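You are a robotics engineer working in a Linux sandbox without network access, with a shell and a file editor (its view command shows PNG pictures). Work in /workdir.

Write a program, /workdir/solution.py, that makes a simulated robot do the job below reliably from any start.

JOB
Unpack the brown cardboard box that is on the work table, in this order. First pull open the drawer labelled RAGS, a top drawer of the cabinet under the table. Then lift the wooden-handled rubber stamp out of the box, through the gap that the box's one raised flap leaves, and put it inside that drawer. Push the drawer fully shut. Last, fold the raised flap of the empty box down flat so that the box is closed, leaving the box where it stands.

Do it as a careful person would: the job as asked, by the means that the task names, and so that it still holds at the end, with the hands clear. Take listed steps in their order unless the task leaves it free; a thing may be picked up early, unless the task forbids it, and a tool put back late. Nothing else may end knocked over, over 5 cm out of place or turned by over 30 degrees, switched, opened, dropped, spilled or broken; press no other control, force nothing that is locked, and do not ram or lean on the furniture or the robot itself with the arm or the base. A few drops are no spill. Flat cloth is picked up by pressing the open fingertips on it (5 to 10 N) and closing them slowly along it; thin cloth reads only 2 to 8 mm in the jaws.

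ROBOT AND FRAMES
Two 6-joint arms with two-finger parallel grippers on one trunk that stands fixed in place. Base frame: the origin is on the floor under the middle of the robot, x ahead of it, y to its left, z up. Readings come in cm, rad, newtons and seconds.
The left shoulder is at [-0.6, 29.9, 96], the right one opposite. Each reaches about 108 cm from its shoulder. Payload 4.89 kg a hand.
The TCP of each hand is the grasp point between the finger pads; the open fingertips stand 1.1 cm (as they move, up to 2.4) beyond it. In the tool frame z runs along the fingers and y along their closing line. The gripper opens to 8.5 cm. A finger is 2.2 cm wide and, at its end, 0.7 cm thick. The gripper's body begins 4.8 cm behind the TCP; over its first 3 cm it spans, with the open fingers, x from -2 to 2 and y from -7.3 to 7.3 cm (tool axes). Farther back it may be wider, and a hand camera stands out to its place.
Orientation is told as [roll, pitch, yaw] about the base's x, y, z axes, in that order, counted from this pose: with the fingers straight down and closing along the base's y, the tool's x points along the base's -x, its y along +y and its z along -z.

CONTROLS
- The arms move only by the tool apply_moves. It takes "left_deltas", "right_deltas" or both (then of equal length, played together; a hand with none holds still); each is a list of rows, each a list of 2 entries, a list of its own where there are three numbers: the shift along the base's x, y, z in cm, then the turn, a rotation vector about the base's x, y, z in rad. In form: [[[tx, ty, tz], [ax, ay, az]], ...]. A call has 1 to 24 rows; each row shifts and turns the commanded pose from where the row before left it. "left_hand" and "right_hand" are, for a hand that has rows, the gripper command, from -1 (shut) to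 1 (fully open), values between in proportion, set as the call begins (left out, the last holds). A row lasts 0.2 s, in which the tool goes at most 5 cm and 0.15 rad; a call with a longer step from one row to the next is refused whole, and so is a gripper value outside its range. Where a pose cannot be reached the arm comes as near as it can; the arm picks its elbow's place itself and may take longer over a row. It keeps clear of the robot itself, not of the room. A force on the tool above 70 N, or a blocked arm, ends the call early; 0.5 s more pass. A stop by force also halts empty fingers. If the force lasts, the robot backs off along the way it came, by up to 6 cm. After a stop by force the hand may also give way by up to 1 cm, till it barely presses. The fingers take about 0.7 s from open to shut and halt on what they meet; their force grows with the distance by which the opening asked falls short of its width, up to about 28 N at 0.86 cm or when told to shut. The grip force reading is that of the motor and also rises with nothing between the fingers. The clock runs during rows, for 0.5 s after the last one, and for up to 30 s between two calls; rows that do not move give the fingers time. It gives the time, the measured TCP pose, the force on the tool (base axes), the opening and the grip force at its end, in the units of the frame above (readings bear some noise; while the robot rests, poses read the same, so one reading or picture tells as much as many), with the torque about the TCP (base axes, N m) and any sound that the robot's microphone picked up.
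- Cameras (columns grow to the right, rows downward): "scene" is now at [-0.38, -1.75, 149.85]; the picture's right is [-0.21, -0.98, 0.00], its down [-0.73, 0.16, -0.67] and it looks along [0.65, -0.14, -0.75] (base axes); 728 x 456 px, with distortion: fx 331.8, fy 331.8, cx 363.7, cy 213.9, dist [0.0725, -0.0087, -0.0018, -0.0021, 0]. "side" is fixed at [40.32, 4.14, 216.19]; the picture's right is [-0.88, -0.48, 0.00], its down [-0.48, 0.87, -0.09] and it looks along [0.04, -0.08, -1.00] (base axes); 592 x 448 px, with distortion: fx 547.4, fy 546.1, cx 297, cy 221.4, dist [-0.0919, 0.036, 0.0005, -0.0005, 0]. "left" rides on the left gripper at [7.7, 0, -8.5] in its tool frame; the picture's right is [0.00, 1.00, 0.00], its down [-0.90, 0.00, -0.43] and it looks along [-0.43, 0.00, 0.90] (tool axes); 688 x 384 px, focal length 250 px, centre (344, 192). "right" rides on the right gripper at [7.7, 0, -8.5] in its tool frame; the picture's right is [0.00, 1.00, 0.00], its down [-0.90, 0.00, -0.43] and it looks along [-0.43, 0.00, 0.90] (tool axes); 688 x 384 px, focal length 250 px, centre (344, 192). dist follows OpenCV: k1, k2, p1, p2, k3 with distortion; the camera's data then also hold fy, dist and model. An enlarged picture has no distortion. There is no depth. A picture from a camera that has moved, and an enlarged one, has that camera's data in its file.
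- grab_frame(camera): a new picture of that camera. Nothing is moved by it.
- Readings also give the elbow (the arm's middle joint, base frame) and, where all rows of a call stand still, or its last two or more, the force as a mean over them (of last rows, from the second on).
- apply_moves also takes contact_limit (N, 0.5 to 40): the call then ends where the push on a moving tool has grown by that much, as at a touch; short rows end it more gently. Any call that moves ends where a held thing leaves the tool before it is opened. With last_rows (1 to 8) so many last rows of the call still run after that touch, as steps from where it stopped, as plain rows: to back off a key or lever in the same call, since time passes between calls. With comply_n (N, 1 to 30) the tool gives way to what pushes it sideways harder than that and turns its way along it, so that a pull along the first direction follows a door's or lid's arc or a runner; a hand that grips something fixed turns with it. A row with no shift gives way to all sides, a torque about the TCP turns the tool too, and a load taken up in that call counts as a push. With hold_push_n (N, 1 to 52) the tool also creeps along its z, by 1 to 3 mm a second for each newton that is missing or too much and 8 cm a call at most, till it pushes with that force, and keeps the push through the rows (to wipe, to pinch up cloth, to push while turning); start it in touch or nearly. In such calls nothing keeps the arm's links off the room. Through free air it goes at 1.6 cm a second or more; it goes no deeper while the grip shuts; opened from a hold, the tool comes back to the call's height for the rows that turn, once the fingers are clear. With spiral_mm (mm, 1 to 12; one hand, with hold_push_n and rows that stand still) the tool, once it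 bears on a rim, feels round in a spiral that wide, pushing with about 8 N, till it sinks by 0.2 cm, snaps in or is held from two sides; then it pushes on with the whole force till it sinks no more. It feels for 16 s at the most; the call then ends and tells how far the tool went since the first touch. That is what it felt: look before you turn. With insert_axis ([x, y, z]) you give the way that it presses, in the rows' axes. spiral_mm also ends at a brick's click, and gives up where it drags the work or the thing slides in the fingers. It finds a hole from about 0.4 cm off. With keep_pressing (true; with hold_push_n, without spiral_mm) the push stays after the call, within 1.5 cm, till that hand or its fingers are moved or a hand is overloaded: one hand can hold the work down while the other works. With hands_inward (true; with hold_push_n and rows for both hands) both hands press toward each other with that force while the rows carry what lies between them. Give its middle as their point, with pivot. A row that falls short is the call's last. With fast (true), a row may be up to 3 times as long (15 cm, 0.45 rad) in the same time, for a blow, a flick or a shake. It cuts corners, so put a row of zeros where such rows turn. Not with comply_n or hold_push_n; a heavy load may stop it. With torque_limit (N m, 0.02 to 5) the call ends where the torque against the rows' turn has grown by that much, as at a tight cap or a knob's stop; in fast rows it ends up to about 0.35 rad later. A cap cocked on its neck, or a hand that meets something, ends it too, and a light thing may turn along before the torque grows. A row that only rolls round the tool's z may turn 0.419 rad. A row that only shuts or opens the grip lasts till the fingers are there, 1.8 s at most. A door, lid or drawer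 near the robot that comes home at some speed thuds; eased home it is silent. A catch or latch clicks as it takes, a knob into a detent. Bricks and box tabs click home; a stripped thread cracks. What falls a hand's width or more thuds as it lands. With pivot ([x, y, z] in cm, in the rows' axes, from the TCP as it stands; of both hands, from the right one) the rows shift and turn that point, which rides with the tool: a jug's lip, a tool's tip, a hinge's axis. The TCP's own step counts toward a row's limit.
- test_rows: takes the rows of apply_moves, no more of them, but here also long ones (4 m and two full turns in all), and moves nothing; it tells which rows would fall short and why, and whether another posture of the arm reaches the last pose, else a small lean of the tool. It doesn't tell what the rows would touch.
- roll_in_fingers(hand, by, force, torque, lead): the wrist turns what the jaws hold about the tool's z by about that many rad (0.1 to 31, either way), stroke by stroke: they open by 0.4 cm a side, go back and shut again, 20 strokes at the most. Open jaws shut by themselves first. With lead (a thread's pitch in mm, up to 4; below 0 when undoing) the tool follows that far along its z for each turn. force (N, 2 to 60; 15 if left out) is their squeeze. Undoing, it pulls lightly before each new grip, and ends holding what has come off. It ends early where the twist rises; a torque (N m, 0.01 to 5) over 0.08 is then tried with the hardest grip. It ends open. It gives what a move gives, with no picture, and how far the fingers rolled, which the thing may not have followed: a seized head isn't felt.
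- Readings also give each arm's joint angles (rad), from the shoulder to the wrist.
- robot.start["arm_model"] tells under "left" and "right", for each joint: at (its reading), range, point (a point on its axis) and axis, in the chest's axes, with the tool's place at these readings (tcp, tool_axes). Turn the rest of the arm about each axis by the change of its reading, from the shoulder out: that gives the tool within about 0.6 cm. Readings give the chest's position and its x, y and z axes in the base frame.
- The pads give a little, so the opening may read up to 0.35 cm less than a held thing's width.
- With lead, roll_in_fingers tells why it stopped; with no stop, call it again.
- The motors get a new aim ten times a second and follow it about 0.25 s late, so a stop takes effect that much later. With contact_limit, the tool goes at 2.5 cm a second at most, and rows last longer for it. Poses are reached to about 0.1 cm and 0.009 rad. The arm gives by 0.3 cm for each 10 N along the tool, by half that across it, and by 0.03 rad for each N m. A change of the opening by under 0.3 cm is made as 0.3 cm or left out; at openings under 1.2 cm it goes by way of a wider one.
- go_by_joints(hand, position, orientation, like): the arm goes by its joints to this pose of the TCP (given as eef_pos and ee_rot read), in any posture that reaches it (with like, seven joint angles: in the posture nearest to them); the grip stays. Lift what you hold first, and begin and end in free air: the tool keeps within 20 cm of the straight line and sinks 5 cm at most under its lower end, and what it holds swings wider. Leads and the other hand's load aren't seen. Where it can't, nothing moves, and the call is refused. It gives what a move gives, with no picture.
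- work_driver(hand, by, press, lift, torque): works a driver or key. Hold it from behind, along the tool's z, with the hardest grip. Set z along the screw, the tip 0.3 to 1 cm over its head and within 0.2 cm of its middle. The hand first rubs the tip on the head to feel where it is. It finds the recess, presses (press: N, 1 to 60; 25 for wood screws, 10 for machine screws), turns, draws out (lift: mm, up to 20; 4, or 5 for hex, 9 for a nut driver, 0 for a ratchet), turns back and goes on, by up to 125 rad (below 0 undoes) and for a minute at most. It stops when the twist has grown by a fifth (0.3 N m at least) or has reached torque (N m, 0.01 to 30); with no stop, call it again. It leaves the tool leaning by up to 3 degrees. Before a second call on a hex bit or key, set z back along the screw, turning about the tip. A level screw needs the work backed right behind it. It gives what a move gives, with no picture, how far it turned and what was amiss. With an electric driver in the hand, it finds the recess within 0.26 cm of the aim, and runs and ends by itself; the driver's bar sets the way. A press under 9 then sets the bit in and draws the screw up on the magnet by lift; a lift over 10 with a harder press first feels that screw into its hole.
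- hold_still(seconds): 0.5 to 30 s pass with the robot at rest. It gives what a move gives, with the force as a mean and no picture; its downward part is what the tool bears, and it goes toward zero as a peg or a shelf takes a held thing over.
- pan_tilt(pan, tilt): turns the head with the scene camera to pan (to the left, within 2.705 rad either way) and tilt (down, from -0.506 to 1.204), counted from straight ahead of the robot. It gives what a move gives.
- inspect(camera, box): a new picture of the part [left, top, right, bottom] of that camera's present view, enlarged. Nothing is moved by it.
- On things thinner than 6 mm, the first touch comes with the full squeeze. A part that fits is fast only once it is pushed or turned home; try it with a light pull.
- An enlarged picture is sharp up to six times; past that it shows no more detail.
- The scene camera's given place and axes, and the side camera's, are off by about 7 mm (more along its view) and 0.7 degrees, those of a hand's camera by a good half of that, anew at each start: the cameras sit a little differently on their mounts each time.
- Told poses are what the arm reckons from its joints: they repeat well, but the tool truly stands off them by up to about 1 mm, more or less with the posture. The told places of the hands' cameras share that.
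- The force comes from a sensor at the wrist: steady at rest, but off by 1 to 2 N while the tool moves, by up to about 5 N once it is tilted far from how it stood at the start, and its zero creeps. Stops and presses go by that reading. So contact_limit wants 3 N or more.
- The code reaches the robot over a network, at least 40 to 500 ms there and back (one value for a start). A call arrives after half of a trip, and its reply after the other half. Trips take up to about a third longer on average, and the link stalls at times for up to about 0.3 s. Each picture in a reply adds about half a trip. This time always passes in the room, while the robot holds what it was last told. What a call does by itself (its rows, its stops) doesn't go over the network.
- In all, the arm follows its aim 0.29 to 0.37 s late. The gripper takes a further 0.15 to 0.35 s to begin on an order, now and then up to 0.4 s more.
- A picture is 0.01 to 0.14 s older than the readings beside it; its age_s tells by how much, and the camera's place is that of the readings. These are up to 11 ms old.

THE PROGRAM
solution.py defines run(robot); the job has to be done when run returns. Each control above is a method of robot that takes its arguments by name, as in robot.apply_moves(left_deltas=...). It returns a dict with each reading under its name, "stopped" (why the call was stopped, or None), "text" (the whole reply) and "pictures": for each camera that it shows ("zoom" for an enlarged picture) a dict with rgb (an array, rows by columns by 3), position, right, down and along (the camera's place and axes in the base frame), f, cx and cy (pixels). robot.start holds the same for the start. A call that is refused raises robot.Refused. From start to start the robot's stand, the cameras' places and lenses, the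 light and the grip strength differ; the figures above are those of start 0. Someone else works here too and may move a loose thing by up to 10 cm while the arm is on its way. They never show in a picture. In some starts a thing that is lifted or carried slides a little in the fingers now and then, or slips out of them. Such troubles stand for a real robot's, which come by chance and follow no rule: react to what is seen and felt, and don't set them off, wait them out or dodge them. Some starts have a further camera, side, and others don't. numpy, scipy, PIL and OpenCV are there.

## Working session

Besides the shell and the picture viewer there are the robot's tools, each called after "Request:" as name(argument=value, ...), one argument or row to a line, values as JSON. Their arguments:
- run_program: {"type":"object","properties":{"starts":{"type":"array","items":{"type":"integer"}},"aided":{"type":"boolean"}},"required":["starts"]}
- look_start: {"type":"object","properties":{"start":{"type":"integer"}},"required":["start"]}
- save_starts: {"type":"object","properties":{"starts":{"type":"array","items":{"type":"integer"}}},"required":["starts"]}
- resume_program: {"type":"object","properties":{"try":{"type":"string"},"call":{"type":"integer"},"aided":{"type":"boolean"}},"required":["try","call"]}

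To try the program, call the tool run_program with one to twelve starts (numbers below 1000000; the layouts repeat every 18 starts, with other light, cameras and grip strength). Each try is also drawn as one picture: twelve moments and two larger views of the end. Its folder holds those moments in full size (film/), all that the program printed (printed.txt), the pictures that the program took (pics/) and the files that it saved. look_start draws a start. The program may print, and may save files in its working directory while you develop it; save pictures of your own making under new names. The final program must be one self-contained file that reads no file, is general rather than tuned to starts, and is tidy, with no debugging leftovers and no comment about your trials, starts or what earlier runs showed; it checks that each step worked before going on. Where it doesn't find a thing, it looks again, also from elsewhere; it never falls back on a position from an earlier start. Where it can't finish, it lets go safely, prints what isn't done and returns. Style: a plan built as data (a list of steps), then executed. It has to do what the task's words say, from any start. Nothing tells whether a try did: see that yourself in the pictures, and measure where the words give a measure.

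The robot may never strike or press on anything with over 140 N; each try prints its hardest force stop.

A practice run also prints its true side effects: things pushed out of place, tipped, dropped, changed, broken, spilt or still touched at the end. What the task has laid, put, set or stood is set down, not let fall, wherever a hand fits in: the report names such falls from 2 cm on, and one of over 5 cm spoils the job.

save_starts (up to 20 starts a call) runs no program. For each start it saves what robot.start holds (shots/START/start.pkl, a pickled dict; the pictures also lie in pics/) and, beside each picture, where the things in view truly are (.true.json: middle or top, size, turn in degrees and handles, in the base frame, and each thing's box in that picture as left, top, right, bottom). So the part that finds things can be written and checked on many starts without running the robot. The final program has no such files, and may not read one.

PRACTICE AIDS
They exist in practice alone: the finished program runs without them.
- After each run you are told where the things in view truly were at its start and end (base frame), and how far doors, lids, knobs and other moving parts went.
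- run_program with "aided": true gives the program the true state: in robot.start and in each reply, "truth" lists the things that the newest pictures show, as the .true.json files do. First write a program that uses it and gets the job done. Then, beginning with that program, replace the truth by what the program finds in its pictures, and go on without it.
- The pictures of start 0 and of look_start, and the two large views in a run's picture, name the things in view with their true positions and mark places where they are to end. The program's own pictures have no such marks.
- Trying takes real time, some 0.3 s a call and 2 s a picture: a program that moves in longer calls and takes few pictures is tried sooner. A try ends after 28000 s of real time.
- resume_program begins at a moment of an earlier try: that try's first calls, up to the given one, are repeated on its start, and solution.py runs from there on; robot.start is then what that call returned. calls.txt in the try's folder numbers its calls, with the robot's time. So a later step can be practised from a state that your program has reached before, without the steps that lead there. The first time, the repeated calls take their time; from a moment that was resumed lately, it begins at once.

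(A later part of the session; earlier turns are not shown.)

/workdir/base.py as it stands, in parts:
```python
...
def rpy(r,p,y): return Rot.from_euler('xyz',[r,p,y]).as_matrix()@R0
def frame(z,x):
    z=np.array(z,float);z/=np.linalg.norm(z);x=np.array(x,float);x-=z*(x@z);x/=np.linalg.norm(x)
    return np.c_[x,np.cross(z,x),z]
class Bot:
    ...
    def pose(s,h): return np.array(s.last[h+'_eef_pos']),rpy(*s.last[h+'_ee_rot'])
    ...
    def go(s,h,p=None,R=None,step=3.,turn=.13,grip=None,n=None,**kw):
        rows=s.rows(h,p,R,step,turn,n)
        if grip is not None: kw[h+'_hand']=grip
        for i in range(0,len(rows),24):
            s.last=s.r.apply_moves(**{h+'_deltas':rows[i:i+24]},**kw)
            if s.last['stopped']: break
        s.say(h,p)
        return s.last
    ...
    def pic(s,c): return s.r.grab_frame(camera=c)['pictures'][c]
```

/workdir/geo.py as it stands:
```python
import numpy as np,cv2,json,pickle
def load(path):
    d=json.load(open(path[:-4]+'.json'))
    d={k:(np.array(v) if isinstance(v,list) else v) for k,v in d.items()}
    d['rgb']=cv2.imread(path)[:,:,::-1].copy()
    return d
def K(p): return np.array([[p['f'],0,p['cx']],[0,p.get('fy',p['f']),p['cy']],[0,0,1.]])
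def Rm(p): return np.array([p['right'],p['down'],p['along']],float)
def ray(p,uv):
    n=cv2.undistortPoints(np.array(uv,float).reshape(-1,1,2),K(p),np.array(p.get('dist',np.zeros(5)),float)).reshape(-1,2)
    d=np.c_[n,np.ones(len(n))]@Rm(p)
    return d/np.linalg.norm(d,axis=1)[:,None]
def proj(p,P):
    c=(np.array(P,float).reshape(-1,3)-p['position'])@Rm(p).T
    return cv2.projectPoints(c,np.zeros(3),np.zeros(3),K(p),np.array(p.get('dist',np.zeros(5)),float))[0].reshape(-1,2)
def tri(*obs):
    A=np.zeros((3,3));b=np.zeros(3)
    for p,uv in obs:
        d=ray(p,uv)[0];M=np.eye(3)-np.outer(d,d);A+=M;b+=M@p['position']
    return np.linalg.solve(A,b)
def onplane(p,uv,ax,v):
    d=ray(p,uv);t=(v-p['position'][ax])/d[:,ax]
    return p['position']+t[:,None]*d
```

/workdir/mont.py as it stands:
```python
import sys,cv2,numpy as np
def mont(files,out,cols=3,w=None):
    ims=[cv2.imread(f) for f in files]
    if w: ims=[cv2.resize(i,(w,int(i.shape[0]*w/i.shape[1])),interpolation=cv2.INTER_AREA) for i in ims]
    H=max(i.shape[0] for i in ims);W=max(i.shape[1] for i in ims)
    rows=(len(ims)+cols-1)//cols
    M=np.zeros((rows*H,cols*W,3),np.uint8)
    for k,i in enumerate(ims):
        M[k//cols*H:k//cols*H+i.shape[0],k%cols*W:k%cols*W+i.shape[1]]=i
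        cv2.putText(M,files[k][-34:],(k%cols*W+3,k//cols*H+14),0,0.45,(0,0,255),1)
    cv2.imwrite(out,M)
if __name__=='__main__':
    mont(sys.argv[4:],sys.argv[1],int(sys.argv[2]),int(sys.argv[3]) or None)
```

View /tmp/a.png

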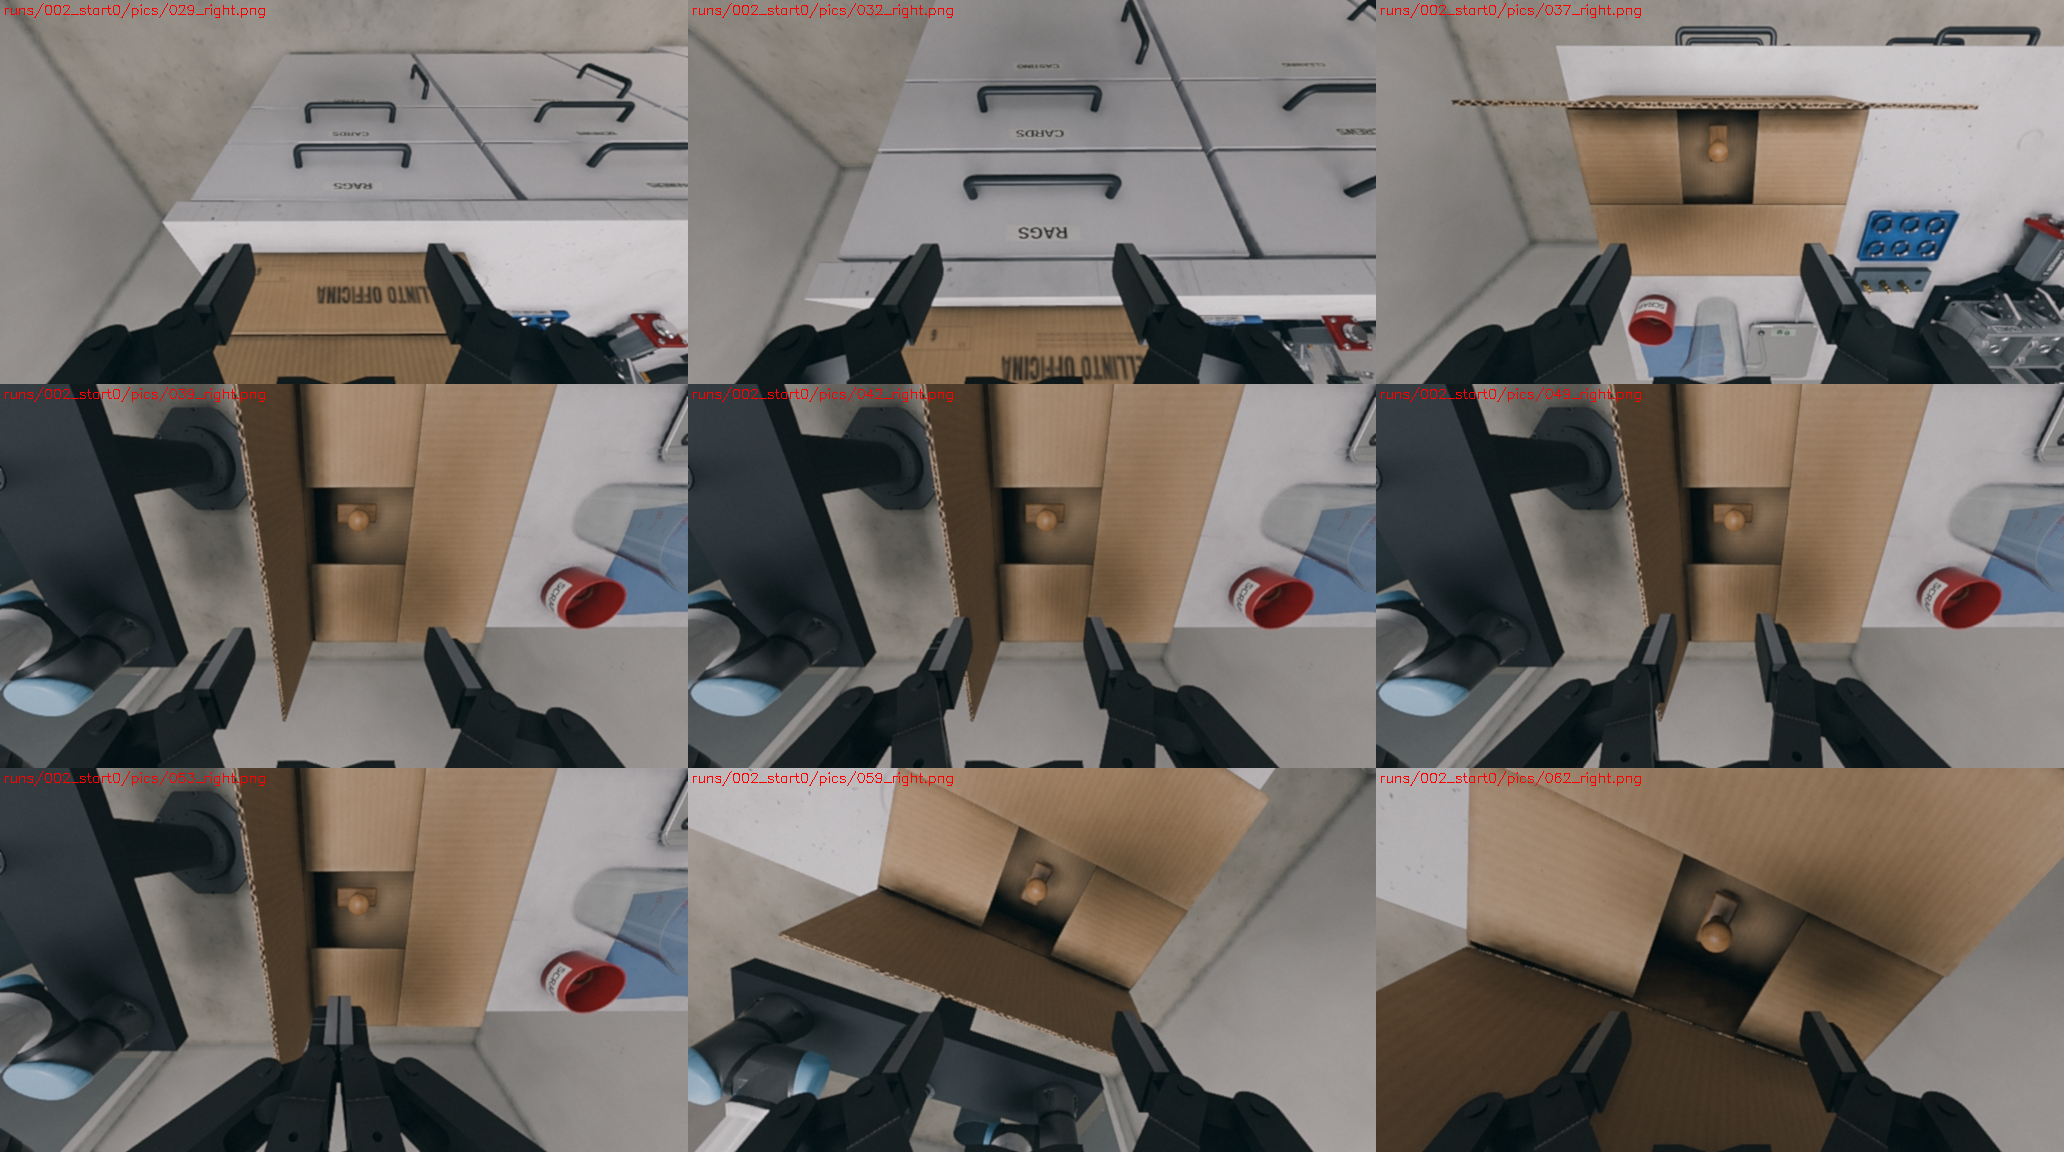

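```bash
cd /workdir; python3 -c "
from geo import *
A,B,C,D=[load(f'runs/002_start0/pics/{c}_right.png') for c in('029','032','037','039')]
print('table corner top',tri((A,(163,221)),(B,(806-688,298)),(C,(1557-1376,45))))
print('table corner low',tri((A,(177,202)),(B,(821-688,263))))
print('drawer top corner',tri((A,(191,200)),(B,(839-688,258))))
print('drawer bottom corner',tri((A,(225,142)),(B,(879-688,152))))
print('handle root',tri((A,(298,165)),(B,(972-688,196))))
print('handle root',tri((A,(407,165)),(B,(1113-688,196))))
print('handle mid',tri((A,(352.5,147)),(B,(1042-688,179)),(C,(1726-1376,29))))
print('label',tri((A,(353,186)),(B,(1042-688,232))))
print('flap corner',tri((C,(1453-1376,102)),(D,(284,720-384))))
print('knob',tri((C,(1718-1376,151)),(D,(358,520-384))))
import cv2
i=cv2.imread('runs/002_start0/pics/062_right.png')[70:280,230:450]
j=cv2.imread('runs/002_start0/pics/032_right.png')[130:340,250:470]
cv2.imwrite('/tmp/c.png',cv2.resize(np.hstack([i,j]),None,fx=3,fy=3,interpolation=cv2.INTER_CUBIC))
"
```

```text
table corner top [ 55.30348439 -29.93690587  94.04664559]
table corner low [ 55.3113275  -29.9035796   90.42055199]
drawer top corner [ 55.51761681 -28.25491221  89.80699691]
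drawer bottom corner [ 55.23496433 -28.37350915  74.4891033 ]
handle root [ 54.93958755 -13.72330591  82.07382296]
handle root [54.85617158  4.33241125 82.22586242]
handle mid [51.66344421 -4.79776727 81.6900418 ]
label [55.4632584  -4.76738463 86.80166073]
flap corner [ 60.59177252 -22.61351254 119.87988029]
knob [ 68.59311353  -6.10741444 102.95764452]
```

View /tmp/c.png

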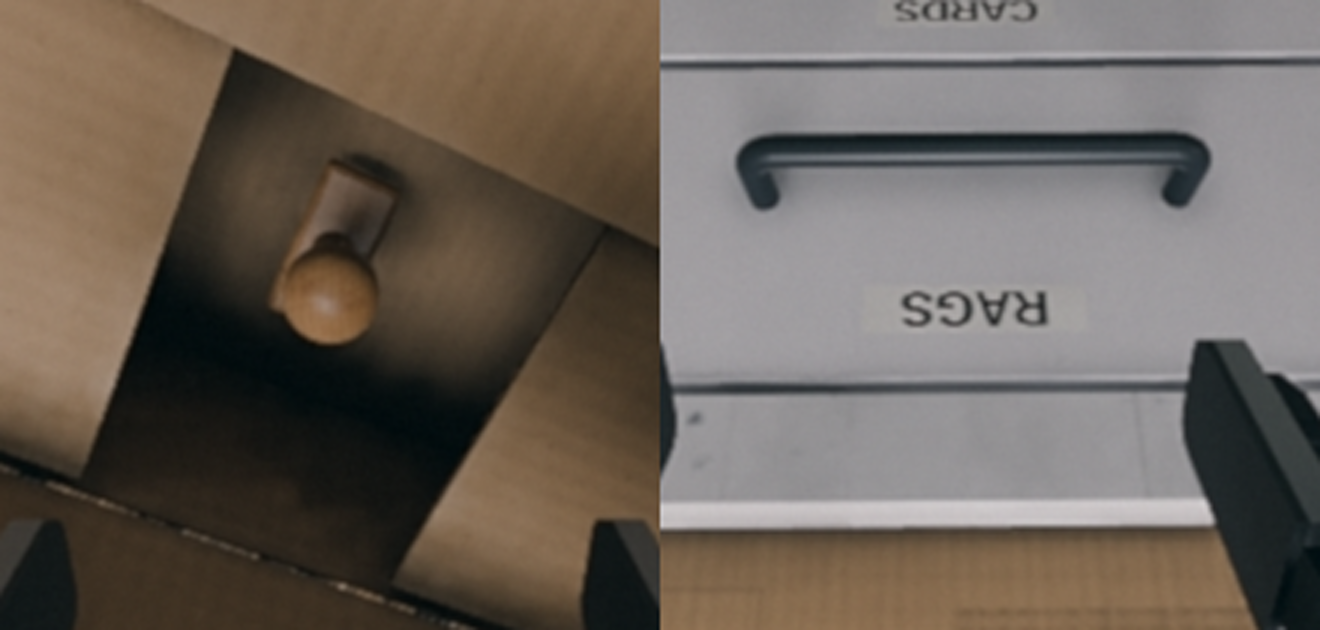

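```bash
cd /workdir; cat base.py > solution.py; cat >> solution.py <<'E'
def run(robot):
    b=Bot(robot)
    T={t['name']:t for t in robot.start['truth']}
    H=np.array(T['rag drawer']['handles'][0]);S=np.array(T['rubber stamp']['handles'][0]);P=np.array(T['cardboard box front flap']['pivot'])
    h='right'
    b.go('left',[35,30,130])
    a=np.radians(42);z=np.array([np.sin(a),0,-np.cos(a)])
    R=frame(z,[0,-1,0])
    b.go(h,H-z*14,R,grip=0.0); b.pic(h)
    b.go(h,H-z*5,R); b.pic(h)
    b.go(h,H-z*.5,R,step=1,contact_limit=8); b.pic(h)
    b.go(h,grip=-1,n=5); b.pic(h)
    p=b.pose(h)[0]
    b.go(h,p-[3,0,0],step=.5)
    b.go(h,p-[10,0,0],step=1.5)
    b.go(h,p-[21,0,0],step=1.5); b.pic(h);b.pic('scene')
    b.go(h,grip=0,n=4)
    p=b.pose(h)[0]
    b.go(h,p-z*4)
    Rv=frame([0,0,-1],[0,-1,0])
    b.go(h,p+[-2,0,25],Rv,grip=1); 
    b.go(h,[H[0]-6,H[1],110],Rv); b.pic(h);b.pic('scene');b.pic('side')
    a=np.radians(20)
    Rl=frame([np.sin(a),0,-np.cos(a)],[0,-1,0])
    b.go(h,[H[0]-6,H[1],127],Rl)
    b.go(h,[S[0],S[1],127],Rl); b.pic(h)
    b.go(h,[S[0],S[1],114],Rv,grip=0.2); b.pic(h)
    b.go(h,[S[0],S[1],107],Rv); b.pic(h)
    b.go(h,[S[0],S[1],101.5],Rv,step=.5,contact_limit=4); b.pic(h);b.pic('side')
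    b.go(h,grip=-1,n=5); b.pic(h)
    b.go(h,[S[0],S[1],114],Rv,step=2); b.pic(h)
    b.go(h,[S[0],S[1],129],Rl,step=2); b.pic(h);b.pic('scene')
    b.go(h,[H[0]-6,H[1],129],Rl,step=2); b.pic(h)
    b.go(h,[H[0]-6,H[1],100],Rv,step=2); b.pic(h)
    b.go(h,[H[0]-6,H[1],86],Rv,step=2); b.pic(h)
    b.go(h,[H[0]-6,H[1],78],Rv,step=.4,contact_limit=4); b.pic(h)
    b.go(h,grip=.2,n=5); b.pic(h)
    b.go(h,[H[0]-6,H[1],105],Rv); b.pic(h);b.pic('scene')
    H2=H-[21,0,0]
    b.go(h,H2-z*5+[0,0,20],R,grip=0)
    b.go(h,H2-z*5,R)
    b.go(h,H2-z*.5,R,step=1,contact_limit=8)
    b.go(h,grip=-1,n=5); b.pic(h)
    b.go(h,H-z*.5-[2,0,0],R,step=1.5)
    b.go(h,H-z*.5+[1,0,0],R,step=.3,contact_limit=12)
    b.go(h,grip=0,n=4)
    b.go(h,H-z*12,R);b.pic(h)
    def tool(deg):
        a=np.radians(deg);return frame([np.sin(a),0,-np.cos(a)],[0,-1,0])
    def tool(deg): return rpy(0,-np.radians(deg),0)
    def tip(ang,r,off,deg):
        a=np.radians(ang)
        return P+r*np.array([np.sin(a),0,np.cos(a)])+off*np.array([-np.cos(a),0,np.sin(a)])-2.4*tool(deg)[:,2]
    b.go(h,tip(-6,10,8,50),tool(50),grip=-1);b.pic(h)
    for ang,deg in((-6,50),(10,50),(30,45),(50,35),(70,20),(85,10)):
        b.go(h,tip(ang,10,1,deg),tool(deg),step=.7)
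    b.pic(h);b.pic('scene')
    b.go(h,tip(90,10,-1,10),step=.2,contact_limit=6);b.pic(h)
    b.go(h,tip(90,10,12,10));b.pic(h);print(b.r.grab_frame(camera='scene')['truth'])
    robot.hold_still(seconds=10);print(b.r.grab_frame(camera='scene')['truth'])
E
```

```text
(no output)
```

Request:
run_program(
  starts=[0],
  aided=true,
)

```text
start 0: the program ran to its end; ended at 129 s after 78 calls; force stops 0; side effects: none; picture: runs/003_start0/film.png
truly, at the start (base frame, cm): rag drawer middle [69.4, -4.5, 80.0], slid to 0.0 (shut 0.0, open 40.0); rubber stamp middle [69.0, -6.0, 98.5], turned 0.0 degrees; cardboard box front flap middle [61.1, -6.0, 112.2], turned to 6.0 degrees (shut -90.0, open 60.0); cardboard box right flap middle [75.0, -17.6, 105.2], turned to -90.0 degrees (shut -90.0, open 60.0); cardboard box left flap middle [75.0, 5.6, 105.2], turned to -90.0 degrees (shut -90.0, open 60.0)
truly, at the end (base frame, cm): rag drawer middle [69.4, -4.5, 80.0], slid to 0.0 (shut 0.0, open 40.0); rubber stamp middle [66.3, -4.6, 79.6], turned 0.0 degrees; cardboard box front flap middle [68.4, -6.0, 105.7], turned to -90.0 degrees (shut -90.0, open 60.0); cardboard box back flap middle [81.7, -6.0, 105.7], turned to -90.0 degrees (shut -90.0, open 60.0); cardboard box right flap middle [75.0, -17.6, 105.2], turned to -90.0 degrees (shut -90.0, open 60.0); cardboard box left flap middle [75.0, 5.6, 105.2], turned to -90.0 degrees (shut -90.0, open 60.0); cardboard box middle [75.0, -6.0, 99.6], turned -90.0 degrees; steel tongs middle [96.4, 17.6, 95.2], turned 2.0 degrees; valve seat ring middle [85.5, 26.6, 94.9], turned 0.0 degrees; measuring jug middle [110.5, -5.0, 101.2], turned 90.0 degrees; nail brush middle [65.0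, -17.0, 77.4], turned 0.0 degrees
truly, parts that move: rag drawer slides from 0 (shut) to 400 (open) mm: 0 at the start, 0 to 211.4 on the way, 0 at the end; cardboard box front flap turns from -90 (shut) to 60 (open) degrees: 6 at the start, -90 to 6 on the way, -90 at the end; cardboard box right flap turns from -90 (shut) to 60 (open) degrees: -90 at the start, -90 to -90 on the way, -90 at the end; cardboard box left flap turns from -90 (shut) to 60 (open) degrees: -90 at the start, -90 to -90 on the way, -90 at the end; card drawer slides from 0 (shut) to 400 (open) mm: 0 at the start, 0 to 0 on the way, 0 at the end; cardboard box back flap turns from -90 (shut) to 60 (open) degrees: -90 at the start, -90 to -90 on the way, -90 at the end
': [30.6, 4.8, 2.4], 'yaw': 2.0, 'tilt': 0, 'foot_top_z': [94.0, 96.4], 'handles': [[92.8, 15.9, 95.2]]}, {'name': 'valve seat ring', 'centre': [85.5, 26.6, 94.9], 'size': [3.6, 3.6, 1.0], 'yaw': 0.0, 'tilt': 0, 'foot_top_z': [94.4, 95.4]}, {'name': 'measuring jug', 'centre': [110.5, -5.0, 101.2], 'size': [17.3, 12.0, 14.5], 'yaw': 90.0, 'tilt': 0, 'foot_top_z': [94.0, 108.5], 'handles': [[110.5, 3.0, 102.0]]}, {'name': 'nail brush', 'centre': [65.0, -17.0, 77.4], 'size': [9.5, 3.6, 3.4], 'yaw': 0.0, 'tilt': 0, 'foot_top_z': [75.7, 79.1]}]
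[{'name': 'rag drawer', 'centre': [69.4, -4.5, 80.0], 'handles': [[51.2, -4.5, 81.5]], 'moves': 'slides', 'axis': [-1.0, 0.0, 0.0], 'now': 0.0, 'shut_open': [0.0, 40.0]}, {'name': 'rubber stamp', 'centre': [66.3, -4.6, 79.6], 'size': [6.2, 3.2, 7.8], 'yaw': 0.0, 'tilt': 0, 'foot_top_z': [75.7, 83.5], 'handles': [[66.3, -4.6, 81.8]]}, {'name': 'cardboard box front flap', 'centre': [68.4, -6.0, 105.7], 'handles': [[74.3, -6.0, 105.7]], 'moves': 'turns', 'axis': [0.0, -1.0, 0.0], 'pivot': [61.8, -6.0, 105.7], 'now': -90.0, 'shut_open': [-90.0, 60.0]}, {'name': 'cardboard box back flap', 'centre': [81.7, -6.0, 105.7], 'handles': [[75.7, -6.0, 105.7]], 'moves': 'turns', 'axis': [0.0, 1.0, 0.0], 'pivot': [88.2, -6.0, 105.7], 'now': -90.0, 'shut_open': [-90.0, 60.0]}, {'name': 'cardboard box right flap', 'centre': [75.0, -17.6, 105.2], 'handles': [[75.0, -11.6, 105.2]], 'moves': 'turns', 'axis': [1.0, 0.0, 0.0], 'pivot': [75.0, -24.2, 105.2], 'now': -90.0, 'shut_open': [-90.0, 60.0]}, {'name': 'cardboard box left flap', 'centre': [75.0, 5.6, 105.2], 'handles': [[75.0, -0.4, 105.2]], 'moves': 'turns', 'axis': [-1.0, 0.0, 0.0], 'pivot': [75.0, 12.2, 105.2], 'now': -90.0, 'shut_open': [-90.0, 60.0]}, {'name': 'cardboard box', 'centre': [75.0, -6.0, 99.6], 'size': [36.8, 26.8, 11.2], 'yaw': -90.0, 'tilt': 0, 'foot_top_z': [94.0, 105.2]}, {'name': 'steel tongs', 'centre': [96.4, 17.6, 95.2], 'size': [30.6, 4.8, 2.4], 'yaw': 2.0, 'tilt': 0, 'foot_top_z': [94.0, 96.4], 'handles': [[92.8, 15.9, 95.2]]}, {'name': 'valve seat ring', 'centre': [85.5, 26.6, 94.9], 'size': [3.6, 3.6, 1.0], 'yaw': 0.0, 'tilt': 0, 'foot_top_z': [94.4, 95.4]}, {'name': 'measuring jug', 'centre': [110.5, -5.0, 101.2], 'size': [17.3, 12.0, 14.5], 'yaw': 90.0, 'tilt': 0, 'foot_top_z': [94.0, 108.5], 'handles': [[110.5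, 3.0, 102.0]]}, {'name': 'nail brush', 'centre': [65.0, -17.0, 77.4], 'size': [9.5, 3.6, 3.4], 'yaw': 0.0, 'tilt': 0, 'foot_top_z': [75.7, 79.1]}]
```

```bash
cd /workdir; grep -v '^\[' runs/003_start0/printed.txt | cut -c1-230 ; ls runs/003_start0/pics/*.png | xargs -n1 basename | tr '\n' ' '; cd runs/003_start0/pics; F=($(ls *.png | grep -v ^000)); python3 ../../../mont.py /tmp/a.png 4 520 ${F[@]:0:16};  python3 ../../../mont.py /tmp/b.png 4 520 ${F[@]:16}
```

```text
t=2.2 left want [ 35  30 130] at [34.95, 30.03, 130.01] [-0.003, 0.0, 0.0] F [-0.2, -0.5, -0.1] M [0.09, -0.04, -0.02] open 8.52 0.0 q [-0.052, -0.387, 0.0, 1.456, 1.068, 1.567, -0.052] STOP None []
t=6.0 right want [41.83 -4.5  91.9 ] at [41.82, -4.58, 91.87] [-0.731, -0.004, 1.571] F [2.2, -0.9, -0.1] M [0.11, 0.18, 0.1] open 4.23 0.1 q [0.763, 0.243, 0.0, 2.32, 3.14, 2.049, -0.951] STOP None []
t=7.8 right want [47.85 -4.5  85.22] at [47.92, -4.46, 85.17] [-0.737, 0.005, 1.573] F [1.0, -1.3, 0.4] M [0.13, 0.1, 0.13] open 4.23 0.1 q [0.674, 0.492, 0.0, 2.25, 3.358, 2.007, -1.04] STOP None []
t=10.9 right want [50.87 -4.5  81.87] at [50.85, -4.44, 81.88] [-0.729, 0.003, 1.571] F [1.7, -0.6, 0.4] M [0.06, 0.17, 0.06] open 4.23 0.1 q [0.632, 0.602, 0.0, 2.196, 3.423, 1.977, -1.073] STOP None []
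t=13.8 right want None at [50.87, -4.44, 81.92] [-0.731, -0.002, 1.569] F [3.4, -0.3, 2.5] M [0.13, 0.1, 0.06] open 1.36 28.0 q [0.63, 0.602, 0.0, 2.197, 3.426, 1.976, -1.07] STOP None []
t=16.3 right want [47.87 -4.44 81.92] at [47.92, -4.46, 81.93] [-0.731, -0.003, 1.567] F [5.3, 0.7, 0.5] M [0.18, 0.08, 0.11] open 1.36 27.8 q [0.67, 0.581, 0.0, 2.25, 3.445, 1.998, -1.033] STOP None []
t=18.2 right want [40.87 -4.44 81.92] at [40.87, -4.45, 81.91] [-0.733, -0.004, 1.567] F [5.5, 0.5, -0.1] M [0.21, 0.18, 0.06] open 1.36 27.3 q [0.784, 0.536, 0.0, 2.358, 3.461, 2.063, -0.929] STOP None []
t=20.8 right want [29.87 -4.44 81.92] at [29.81, -4.46, 81.92] [-0.733, -0.002, 1.565] F [5.6, 2.1, -0.1] M [0.21, 0.14, 0.09] open 1.36 27.6 q [1.014, 0.463, 0.0, 2.475, 3.381, 2.176, -0.691] STOP None []
t=23.6 right want None at [29.77, -4.46, 81.92] [-0.731, -0.002, 1.568] F [2.1, -0.5, -0.2] M [0.09, 0.16, 0.05] open 4.23 0.1 q [1.014, 0.463, 0.0, 2.477, 3.381, 2.175, -0.693] STOP None []
t=24.9 right want [27.09 -4.46 84.89] at [27.1, -4.49, 84.9] [-0.733, -0.003, 1.567] F [2.1, -1.2, -0.2] M [0.14, 0.16, 0.1] open 4.23 0.1 q [1.079, 0.332, 0.0, 2.491, 3.224, 2.201, -0.62] STOP None []
t=27.4 right want [ 27.77  -4.46 106.92] at [27.64, -4.53, 106.92] [0.0, -0.003, 1.576] F [0.3, -0.1, -0.8] M [0.01, 0.04, 0.0] open 8.52 0.1 q [0.731, -0.178, 0.0, 1.922, 1.745, 1.569, -0.845] STOP None []
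t=29.6 right want [ 45.2  -4.5 110. ] at [45.32, -4.44, 109.88] [0.0, 0.009, 1.567] F [0.0, -0.3, -0.3] M [0.04, -0.02, -0.01] open 8.52 0.1 q [0.517, 0.091, 0.0, 1.587, 1.674, 1.578, -1.051] STOP None []
t=32.8 right want [ 45.2  -4.5 127. ] at [45.2, -4.48, 127.07] [-0.347, -0.007, 1.576] F [0.8, -0.9, -0.4] M [0.12, 0.06, 0.03] open 8.52 0.2 q [0.599, -0.03, 0.0, 1.382, 1.648, 1.756, -1.004] STOP None []
t=35.6 right want [ 69.  -6. 127.] at [68.95, -6.01, 126.96] [-0.349, 0.002, 1.565] F [0.5, -0.6, -0.3] M [0.07, 0.05, 0.02] open 8.52 0.0 q [0.377, 0.417, 0.0, 0.852, 1.593, 1.702, -1.211] STOP None []
t=37.9 right want [ 69.  -6. 114.] at [69.0, -6.02, 113.95] [0.0, 0.004, 1.573] F [0.2, 0.0, 0.2] M [-0.01, 0.03, 0.01] open 5.12 0.1 q [0.333, 0.562, 0.0, 0.852, 1.412, 1.573, -1.237] STOP None []
t=39.8 right want [ 69.  -6. 107.] at [68.94, -5.98, 107.05] [0.0, -0.005, 1.572] F [0.5, -0.2, 0.3] M [0.03, 0.06, 0.02] open 5.12 0.0 q [0.332, 0.545, 0.0, 1.054, 1.6, 1.566, -1.239] STOP None []
t=43.6 right want [ 69.   -6.  101.5] at [69.12, -6.0, 101.9] [-0.002, -0.005, 1.572] F [0.3, -0.4, 0.1] M [0.04, 0.05, 0.0] open 5.12 0.0 q [0.332, 0.56, 0.0, 1.162, 1.726, 1.566, -1.241] STOP stopped in row 12 (right hand): the 
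t=46.9 right want None at [69.12, -6.01, 101.9] [0.0, -0.002, 1.572] F [0.3, 0.0, -0.1] M [-0.03, 0.03, 0.0] open 3.13 27.4 q [0.332, 0.562, 0.0, 1.159, 1.721, 1.569, -1.239] STOP None []
t=49.6 right want [ 69.  -6. 114.] at [68.95, -6.0, 114.03] [0.0, -0.002, 1.572] F [0.4, -0.3, -1.4] M [0.04, 0.06, -0.01] open 3.13 28.0 q [0.333, 0.56, 0.0, 0.852, 1.412, 1.569, -1.239] STOP None []
t=52.5 right want [ 69.  -6. 129.] at [69.0, -5.92, 128.97] [-0.349, 0.004, 1.566] F [1.2, -0.9, -0.4] M [0.11, 0.14, 0.02] open 3.13 27.3 q [0.379, 0.442, 0.0, 0.763, 1.529, 1.702, -1.21] STOP None []
t=56.6 right want [ 45.2  -4.5 129. ] at [45.28, -4.53, 128.98] [-0.347, 0.001, 1.567] F [1.7, -0.5, -0.7] M [0.09, 0.21, 0.01] open 3.13 27.4 q [0.6, -0.012, 0.0, 1.316, 1.59, 1.766, -0.995] STOP None []
t=60.9 right want [ 45.2  -4.5 100. ] at [45.1, -4.52, 100.02] [-0.002, -0.009, 1.571] F [0.7, 0.1, -0.2] M [-0.01, 0.09, 0.01] open 3.13 27.4 q [0.511, 0.134, 0.0, 1.799, 1.939, 1.564, -1.059] STOP None []
t=63.8 right want [45.2 -4.5 86. ] at [45.25, -4.5, 86.07] [0.002, 0.002, 1.571] F [0.3, -0.2, -0.1] M [0.02, 0.04, 0.0] open 3.13 27.6 q [0.513, 0.319, 0.0, 1.977, 2.295, 1.571, -1.056] STOP None []
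t=66.9 right want [45.2 -4.5 78. ] at [45.23, -4.54, 83.09] [0.002, 0.002, 1.571] F [-0.2, 0.0, -0.4] M [-0.01, -0.02, 0.0] open 3.13 27.7 q [0.513, 0.372, 0.0, 2.004, 2.374, 1.571, -1.058] STOP stopped in row 10 (right hand): the
t=69.6 right want None at [45.23, -4.53, 83.12] [0.002, 0.002, 1.571] F [-0.2, -0.2, 0.3] M [0.01, -0.02, 0.01] open 5.17 0.0 q [0.513, 0.372, 0.0, 2.004, 2.372, 1.571, -1.058] STOP None []
t=72.4 right want [ 45.2  -4.5 105. ] at [45.21, -4.56, 105.01] [-0.004, -0.002, 1.569] F [0.1, -0.5, -0.4] M [0.07, 0.01, -0.01] open 5.17 0.0 q [0.513, 0.103, 0.0, 1.703, 1.808, 1.571, -1.058] STOP None []
t=75.5 right want [ 26.85  -4.5  105.22] at [26.91, -4.53, 105.2] [-0.733, 0.003, 1.569] F [2.0, -1.3, 0.1] M [0.16, 0.18, 0.12] open 4.23 0.2 q [1.084, -0.201, 0.0, 2.257, 2.452, 2.204, -0.618] STOP None []
t=77.8 right want [26.85 -4.5  85.22] at [26.85, -4.41, 85.25] [-0.731, 0.003, 1.569] F [1.9, -1.1, 0.5] M [0.13, 0.21, 0.12] open 4.23 0.1 q [1.086, 0.316, 0.0, 2.485, 3.194, 2.206, -0.614] STOP None []
t=80.6 right want [29.87 -4.5  81.87] at [29.77, -4.58, 81.86] [-0.731, -0.005, 1.578] F [1.6, -0.9, 0.8] M [0.1, 0.2, 0.09] open 4.23 0.1 q [1.009, 0.466, 0.0, 2.484, 3.403, 2.166, -0.709] STOP None []
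t=83.1 right want None at [29.79, -4.59, 81.89] [-0.733, -0.007, 1.574] F [3.6, -1.4, 1.2] M [0.32, 0.17, -0.02] open 1.36 29.1 q [1.009, 0.466, 0.0, 2.484, 3.403, 2.168, -0.705] STOP None []
t=87.0 right want [48.87 -4.5  81.87] at [48.84, -4.56, 81.86] [-0.735, 0.0, 1.569] F [-1.4, -6.2, 0.6] M [0.29, 0.14, 0.15] open 1.36 27.9 q [0.658, 0.592, 0.0, 2.236, 3.447, 1.995, -1.049] STOP None []
t=89.8 right want [51.87 -4.5  81.87] at [50.95, -4.57, 81.86] [-0.731, 0.004, 1.565] F [-1.1, -4.1, 0.7] M [0.16, 0.26, -0.02] open 1.36 27.9 q [0.63, 0.604, 0.0, 2.196, 3.424, 1.981, -1.072] STOP stopped in row 11 (right hand): 
t=92.4 right want None at [50.94, -4.57, 81.86] [-0.731, 0.004, 1.565] F [1.3, -1.3, -0.2] M [0.14, 0.07, 0.13] open 4.23 0.0 q [0.63, 0.604, 0.0, 2.196, 3.426, 1.981, -1.07] STOP None []
t=94.1 right want [43.17 -4.5  90.42] at [43.2, -4.3, 90.43] [-0.733, 0.002, 1.574] F [2.1, -1.5, -0.1] M [0.18, 0.18, 0.13] open 4.23 0.0 q [0.747, 0.302, 0.0, 2.304, 3.19, 2.042, -0.974] STOP None []
t=98.0 right want [ 50.96  -6.   116.35] at [50.98, -5.99, 116.27] [0.0, -0.872, 0.0] F [2.1, -1.5, -0.9] M [0.14, 0.05, 0.14] open 0.0 18.2 q [0.632, -0.033, 0.0, 1.957, 2.688, 2.04, 0.44] STOP None []
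t=101.3 right want [ 57.92  -6.   117.08] at [57.92, -5.97, 117.07] [-0.002, -0.872, 0.002] F [1.5, -1.7, -0.4] M [0.16, 0.04, 0.19] open 0.0 18.4 q [0.546, 0.077, 0.0, 1.829, 2.7, 1.981, 0.372] STOP None []
t=103.2 right want [ 60.71  -6.   117.26] at [60.71, -6.06, 117.24] [-0.002, -0.872, 0.002] F [1.7, -1.4, 0.1] M [0.14, 0.15, 0.16] open 0.0 18.2 q [0.517, 0.12, 0.0, 1.777, 2.7, 1.958, 0.349] STOP None []
t=105.3 right want [ 64.24  -6.   116.56] at [64.21, -5.93, 116.62] [0.002, -0.791, -0.002] F [1.6, -1.0, 0.1] M [0.08, 0.13, 0.09] open 0.0 17.9 q [0.473, 0.185, 0.0, 1.665, 2.585, 1.901, 0.347] STOP None []
t=107.4 right want [ 67.44  -6.   114.86] at [67.44, -6.03, 114.88] [0.0, -0.614, -0.002] F [1.0, -1.2, -0.3] M [0.14, 0.04, 0.09] open 0.0 18.6 q [0.422, 0.267, 0.0, 1.503, 2.34, 1.81, 0.354] STOP None []
t=109.6 right want [ 70.03  -6.   112.32] at [70.08, -5.93, 112.28] [-0.004, -0.342, 0.001] F [1.1, -0.7, -0.1] M [0.08, 0.12, 0.04] open 0.0 18.6 q [0.37, 0.403, 0.0, 1.25, 1.972, 1.695, 0.349] STOP None []
t=111.3 right want [ 71.26  -6.   109.93] at [71.26, -6.03, 109.9] [0.002, -0.176, 0.002] F [0.2, -0.4, 0.0] M [0.04, 0.04, 0.02] open 0.0 17.8 q [0.342, 0.503, 0.0, 1.1, 1.768, 1.627, 0.335] STOP None []
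t=115.2 right want [ 71.38  -6.   107.06] at [71.36, -6.04, 108.43] [0.004, -0.176, 0.002] F [0.6, -0.3, 1.2] M [0.04, 0.08, 0.03] open 0.0 18.0 q [0.34, 0.506, 0.0, 1.131, 1.805, 1.627, 0.333] STOP stopped in row 12 (right hand):
t=117.2 right want [ 71.38  -6.   120.06] at [71.34, -5.98, 120.0] [0.004, -0.176, 0.002] F [0.6, -0.4, -0.3] M [0.06, 0.07, 0.0] open 0.0 18.5 q [0.342, 0.538, 0.0, 0.785, 1.491, 1.627, 0.335] STOP None []
000_left.png 000_right.png 000_scene.png 000_side.png 004_right.png 006_right.png 008_right.png 011_right.png 016_right.png 017_scene.png 023_right.png 024_scene.png 025_side.png 029_right.png 031_right.png 033_right.png 036_right.png 037_side.png 039_right.png 042_right.png 044_right.png 045_scene.png 047_right.png 050_right.png 052_right.png 055_right.png 057_right.png 060_right.png 061_scene.png 067_right.png 074_right.png 077_right.png 086_right.png 087_scene.png 089_right.png 091_right.png 092_scene.png 095_scene.png 
```

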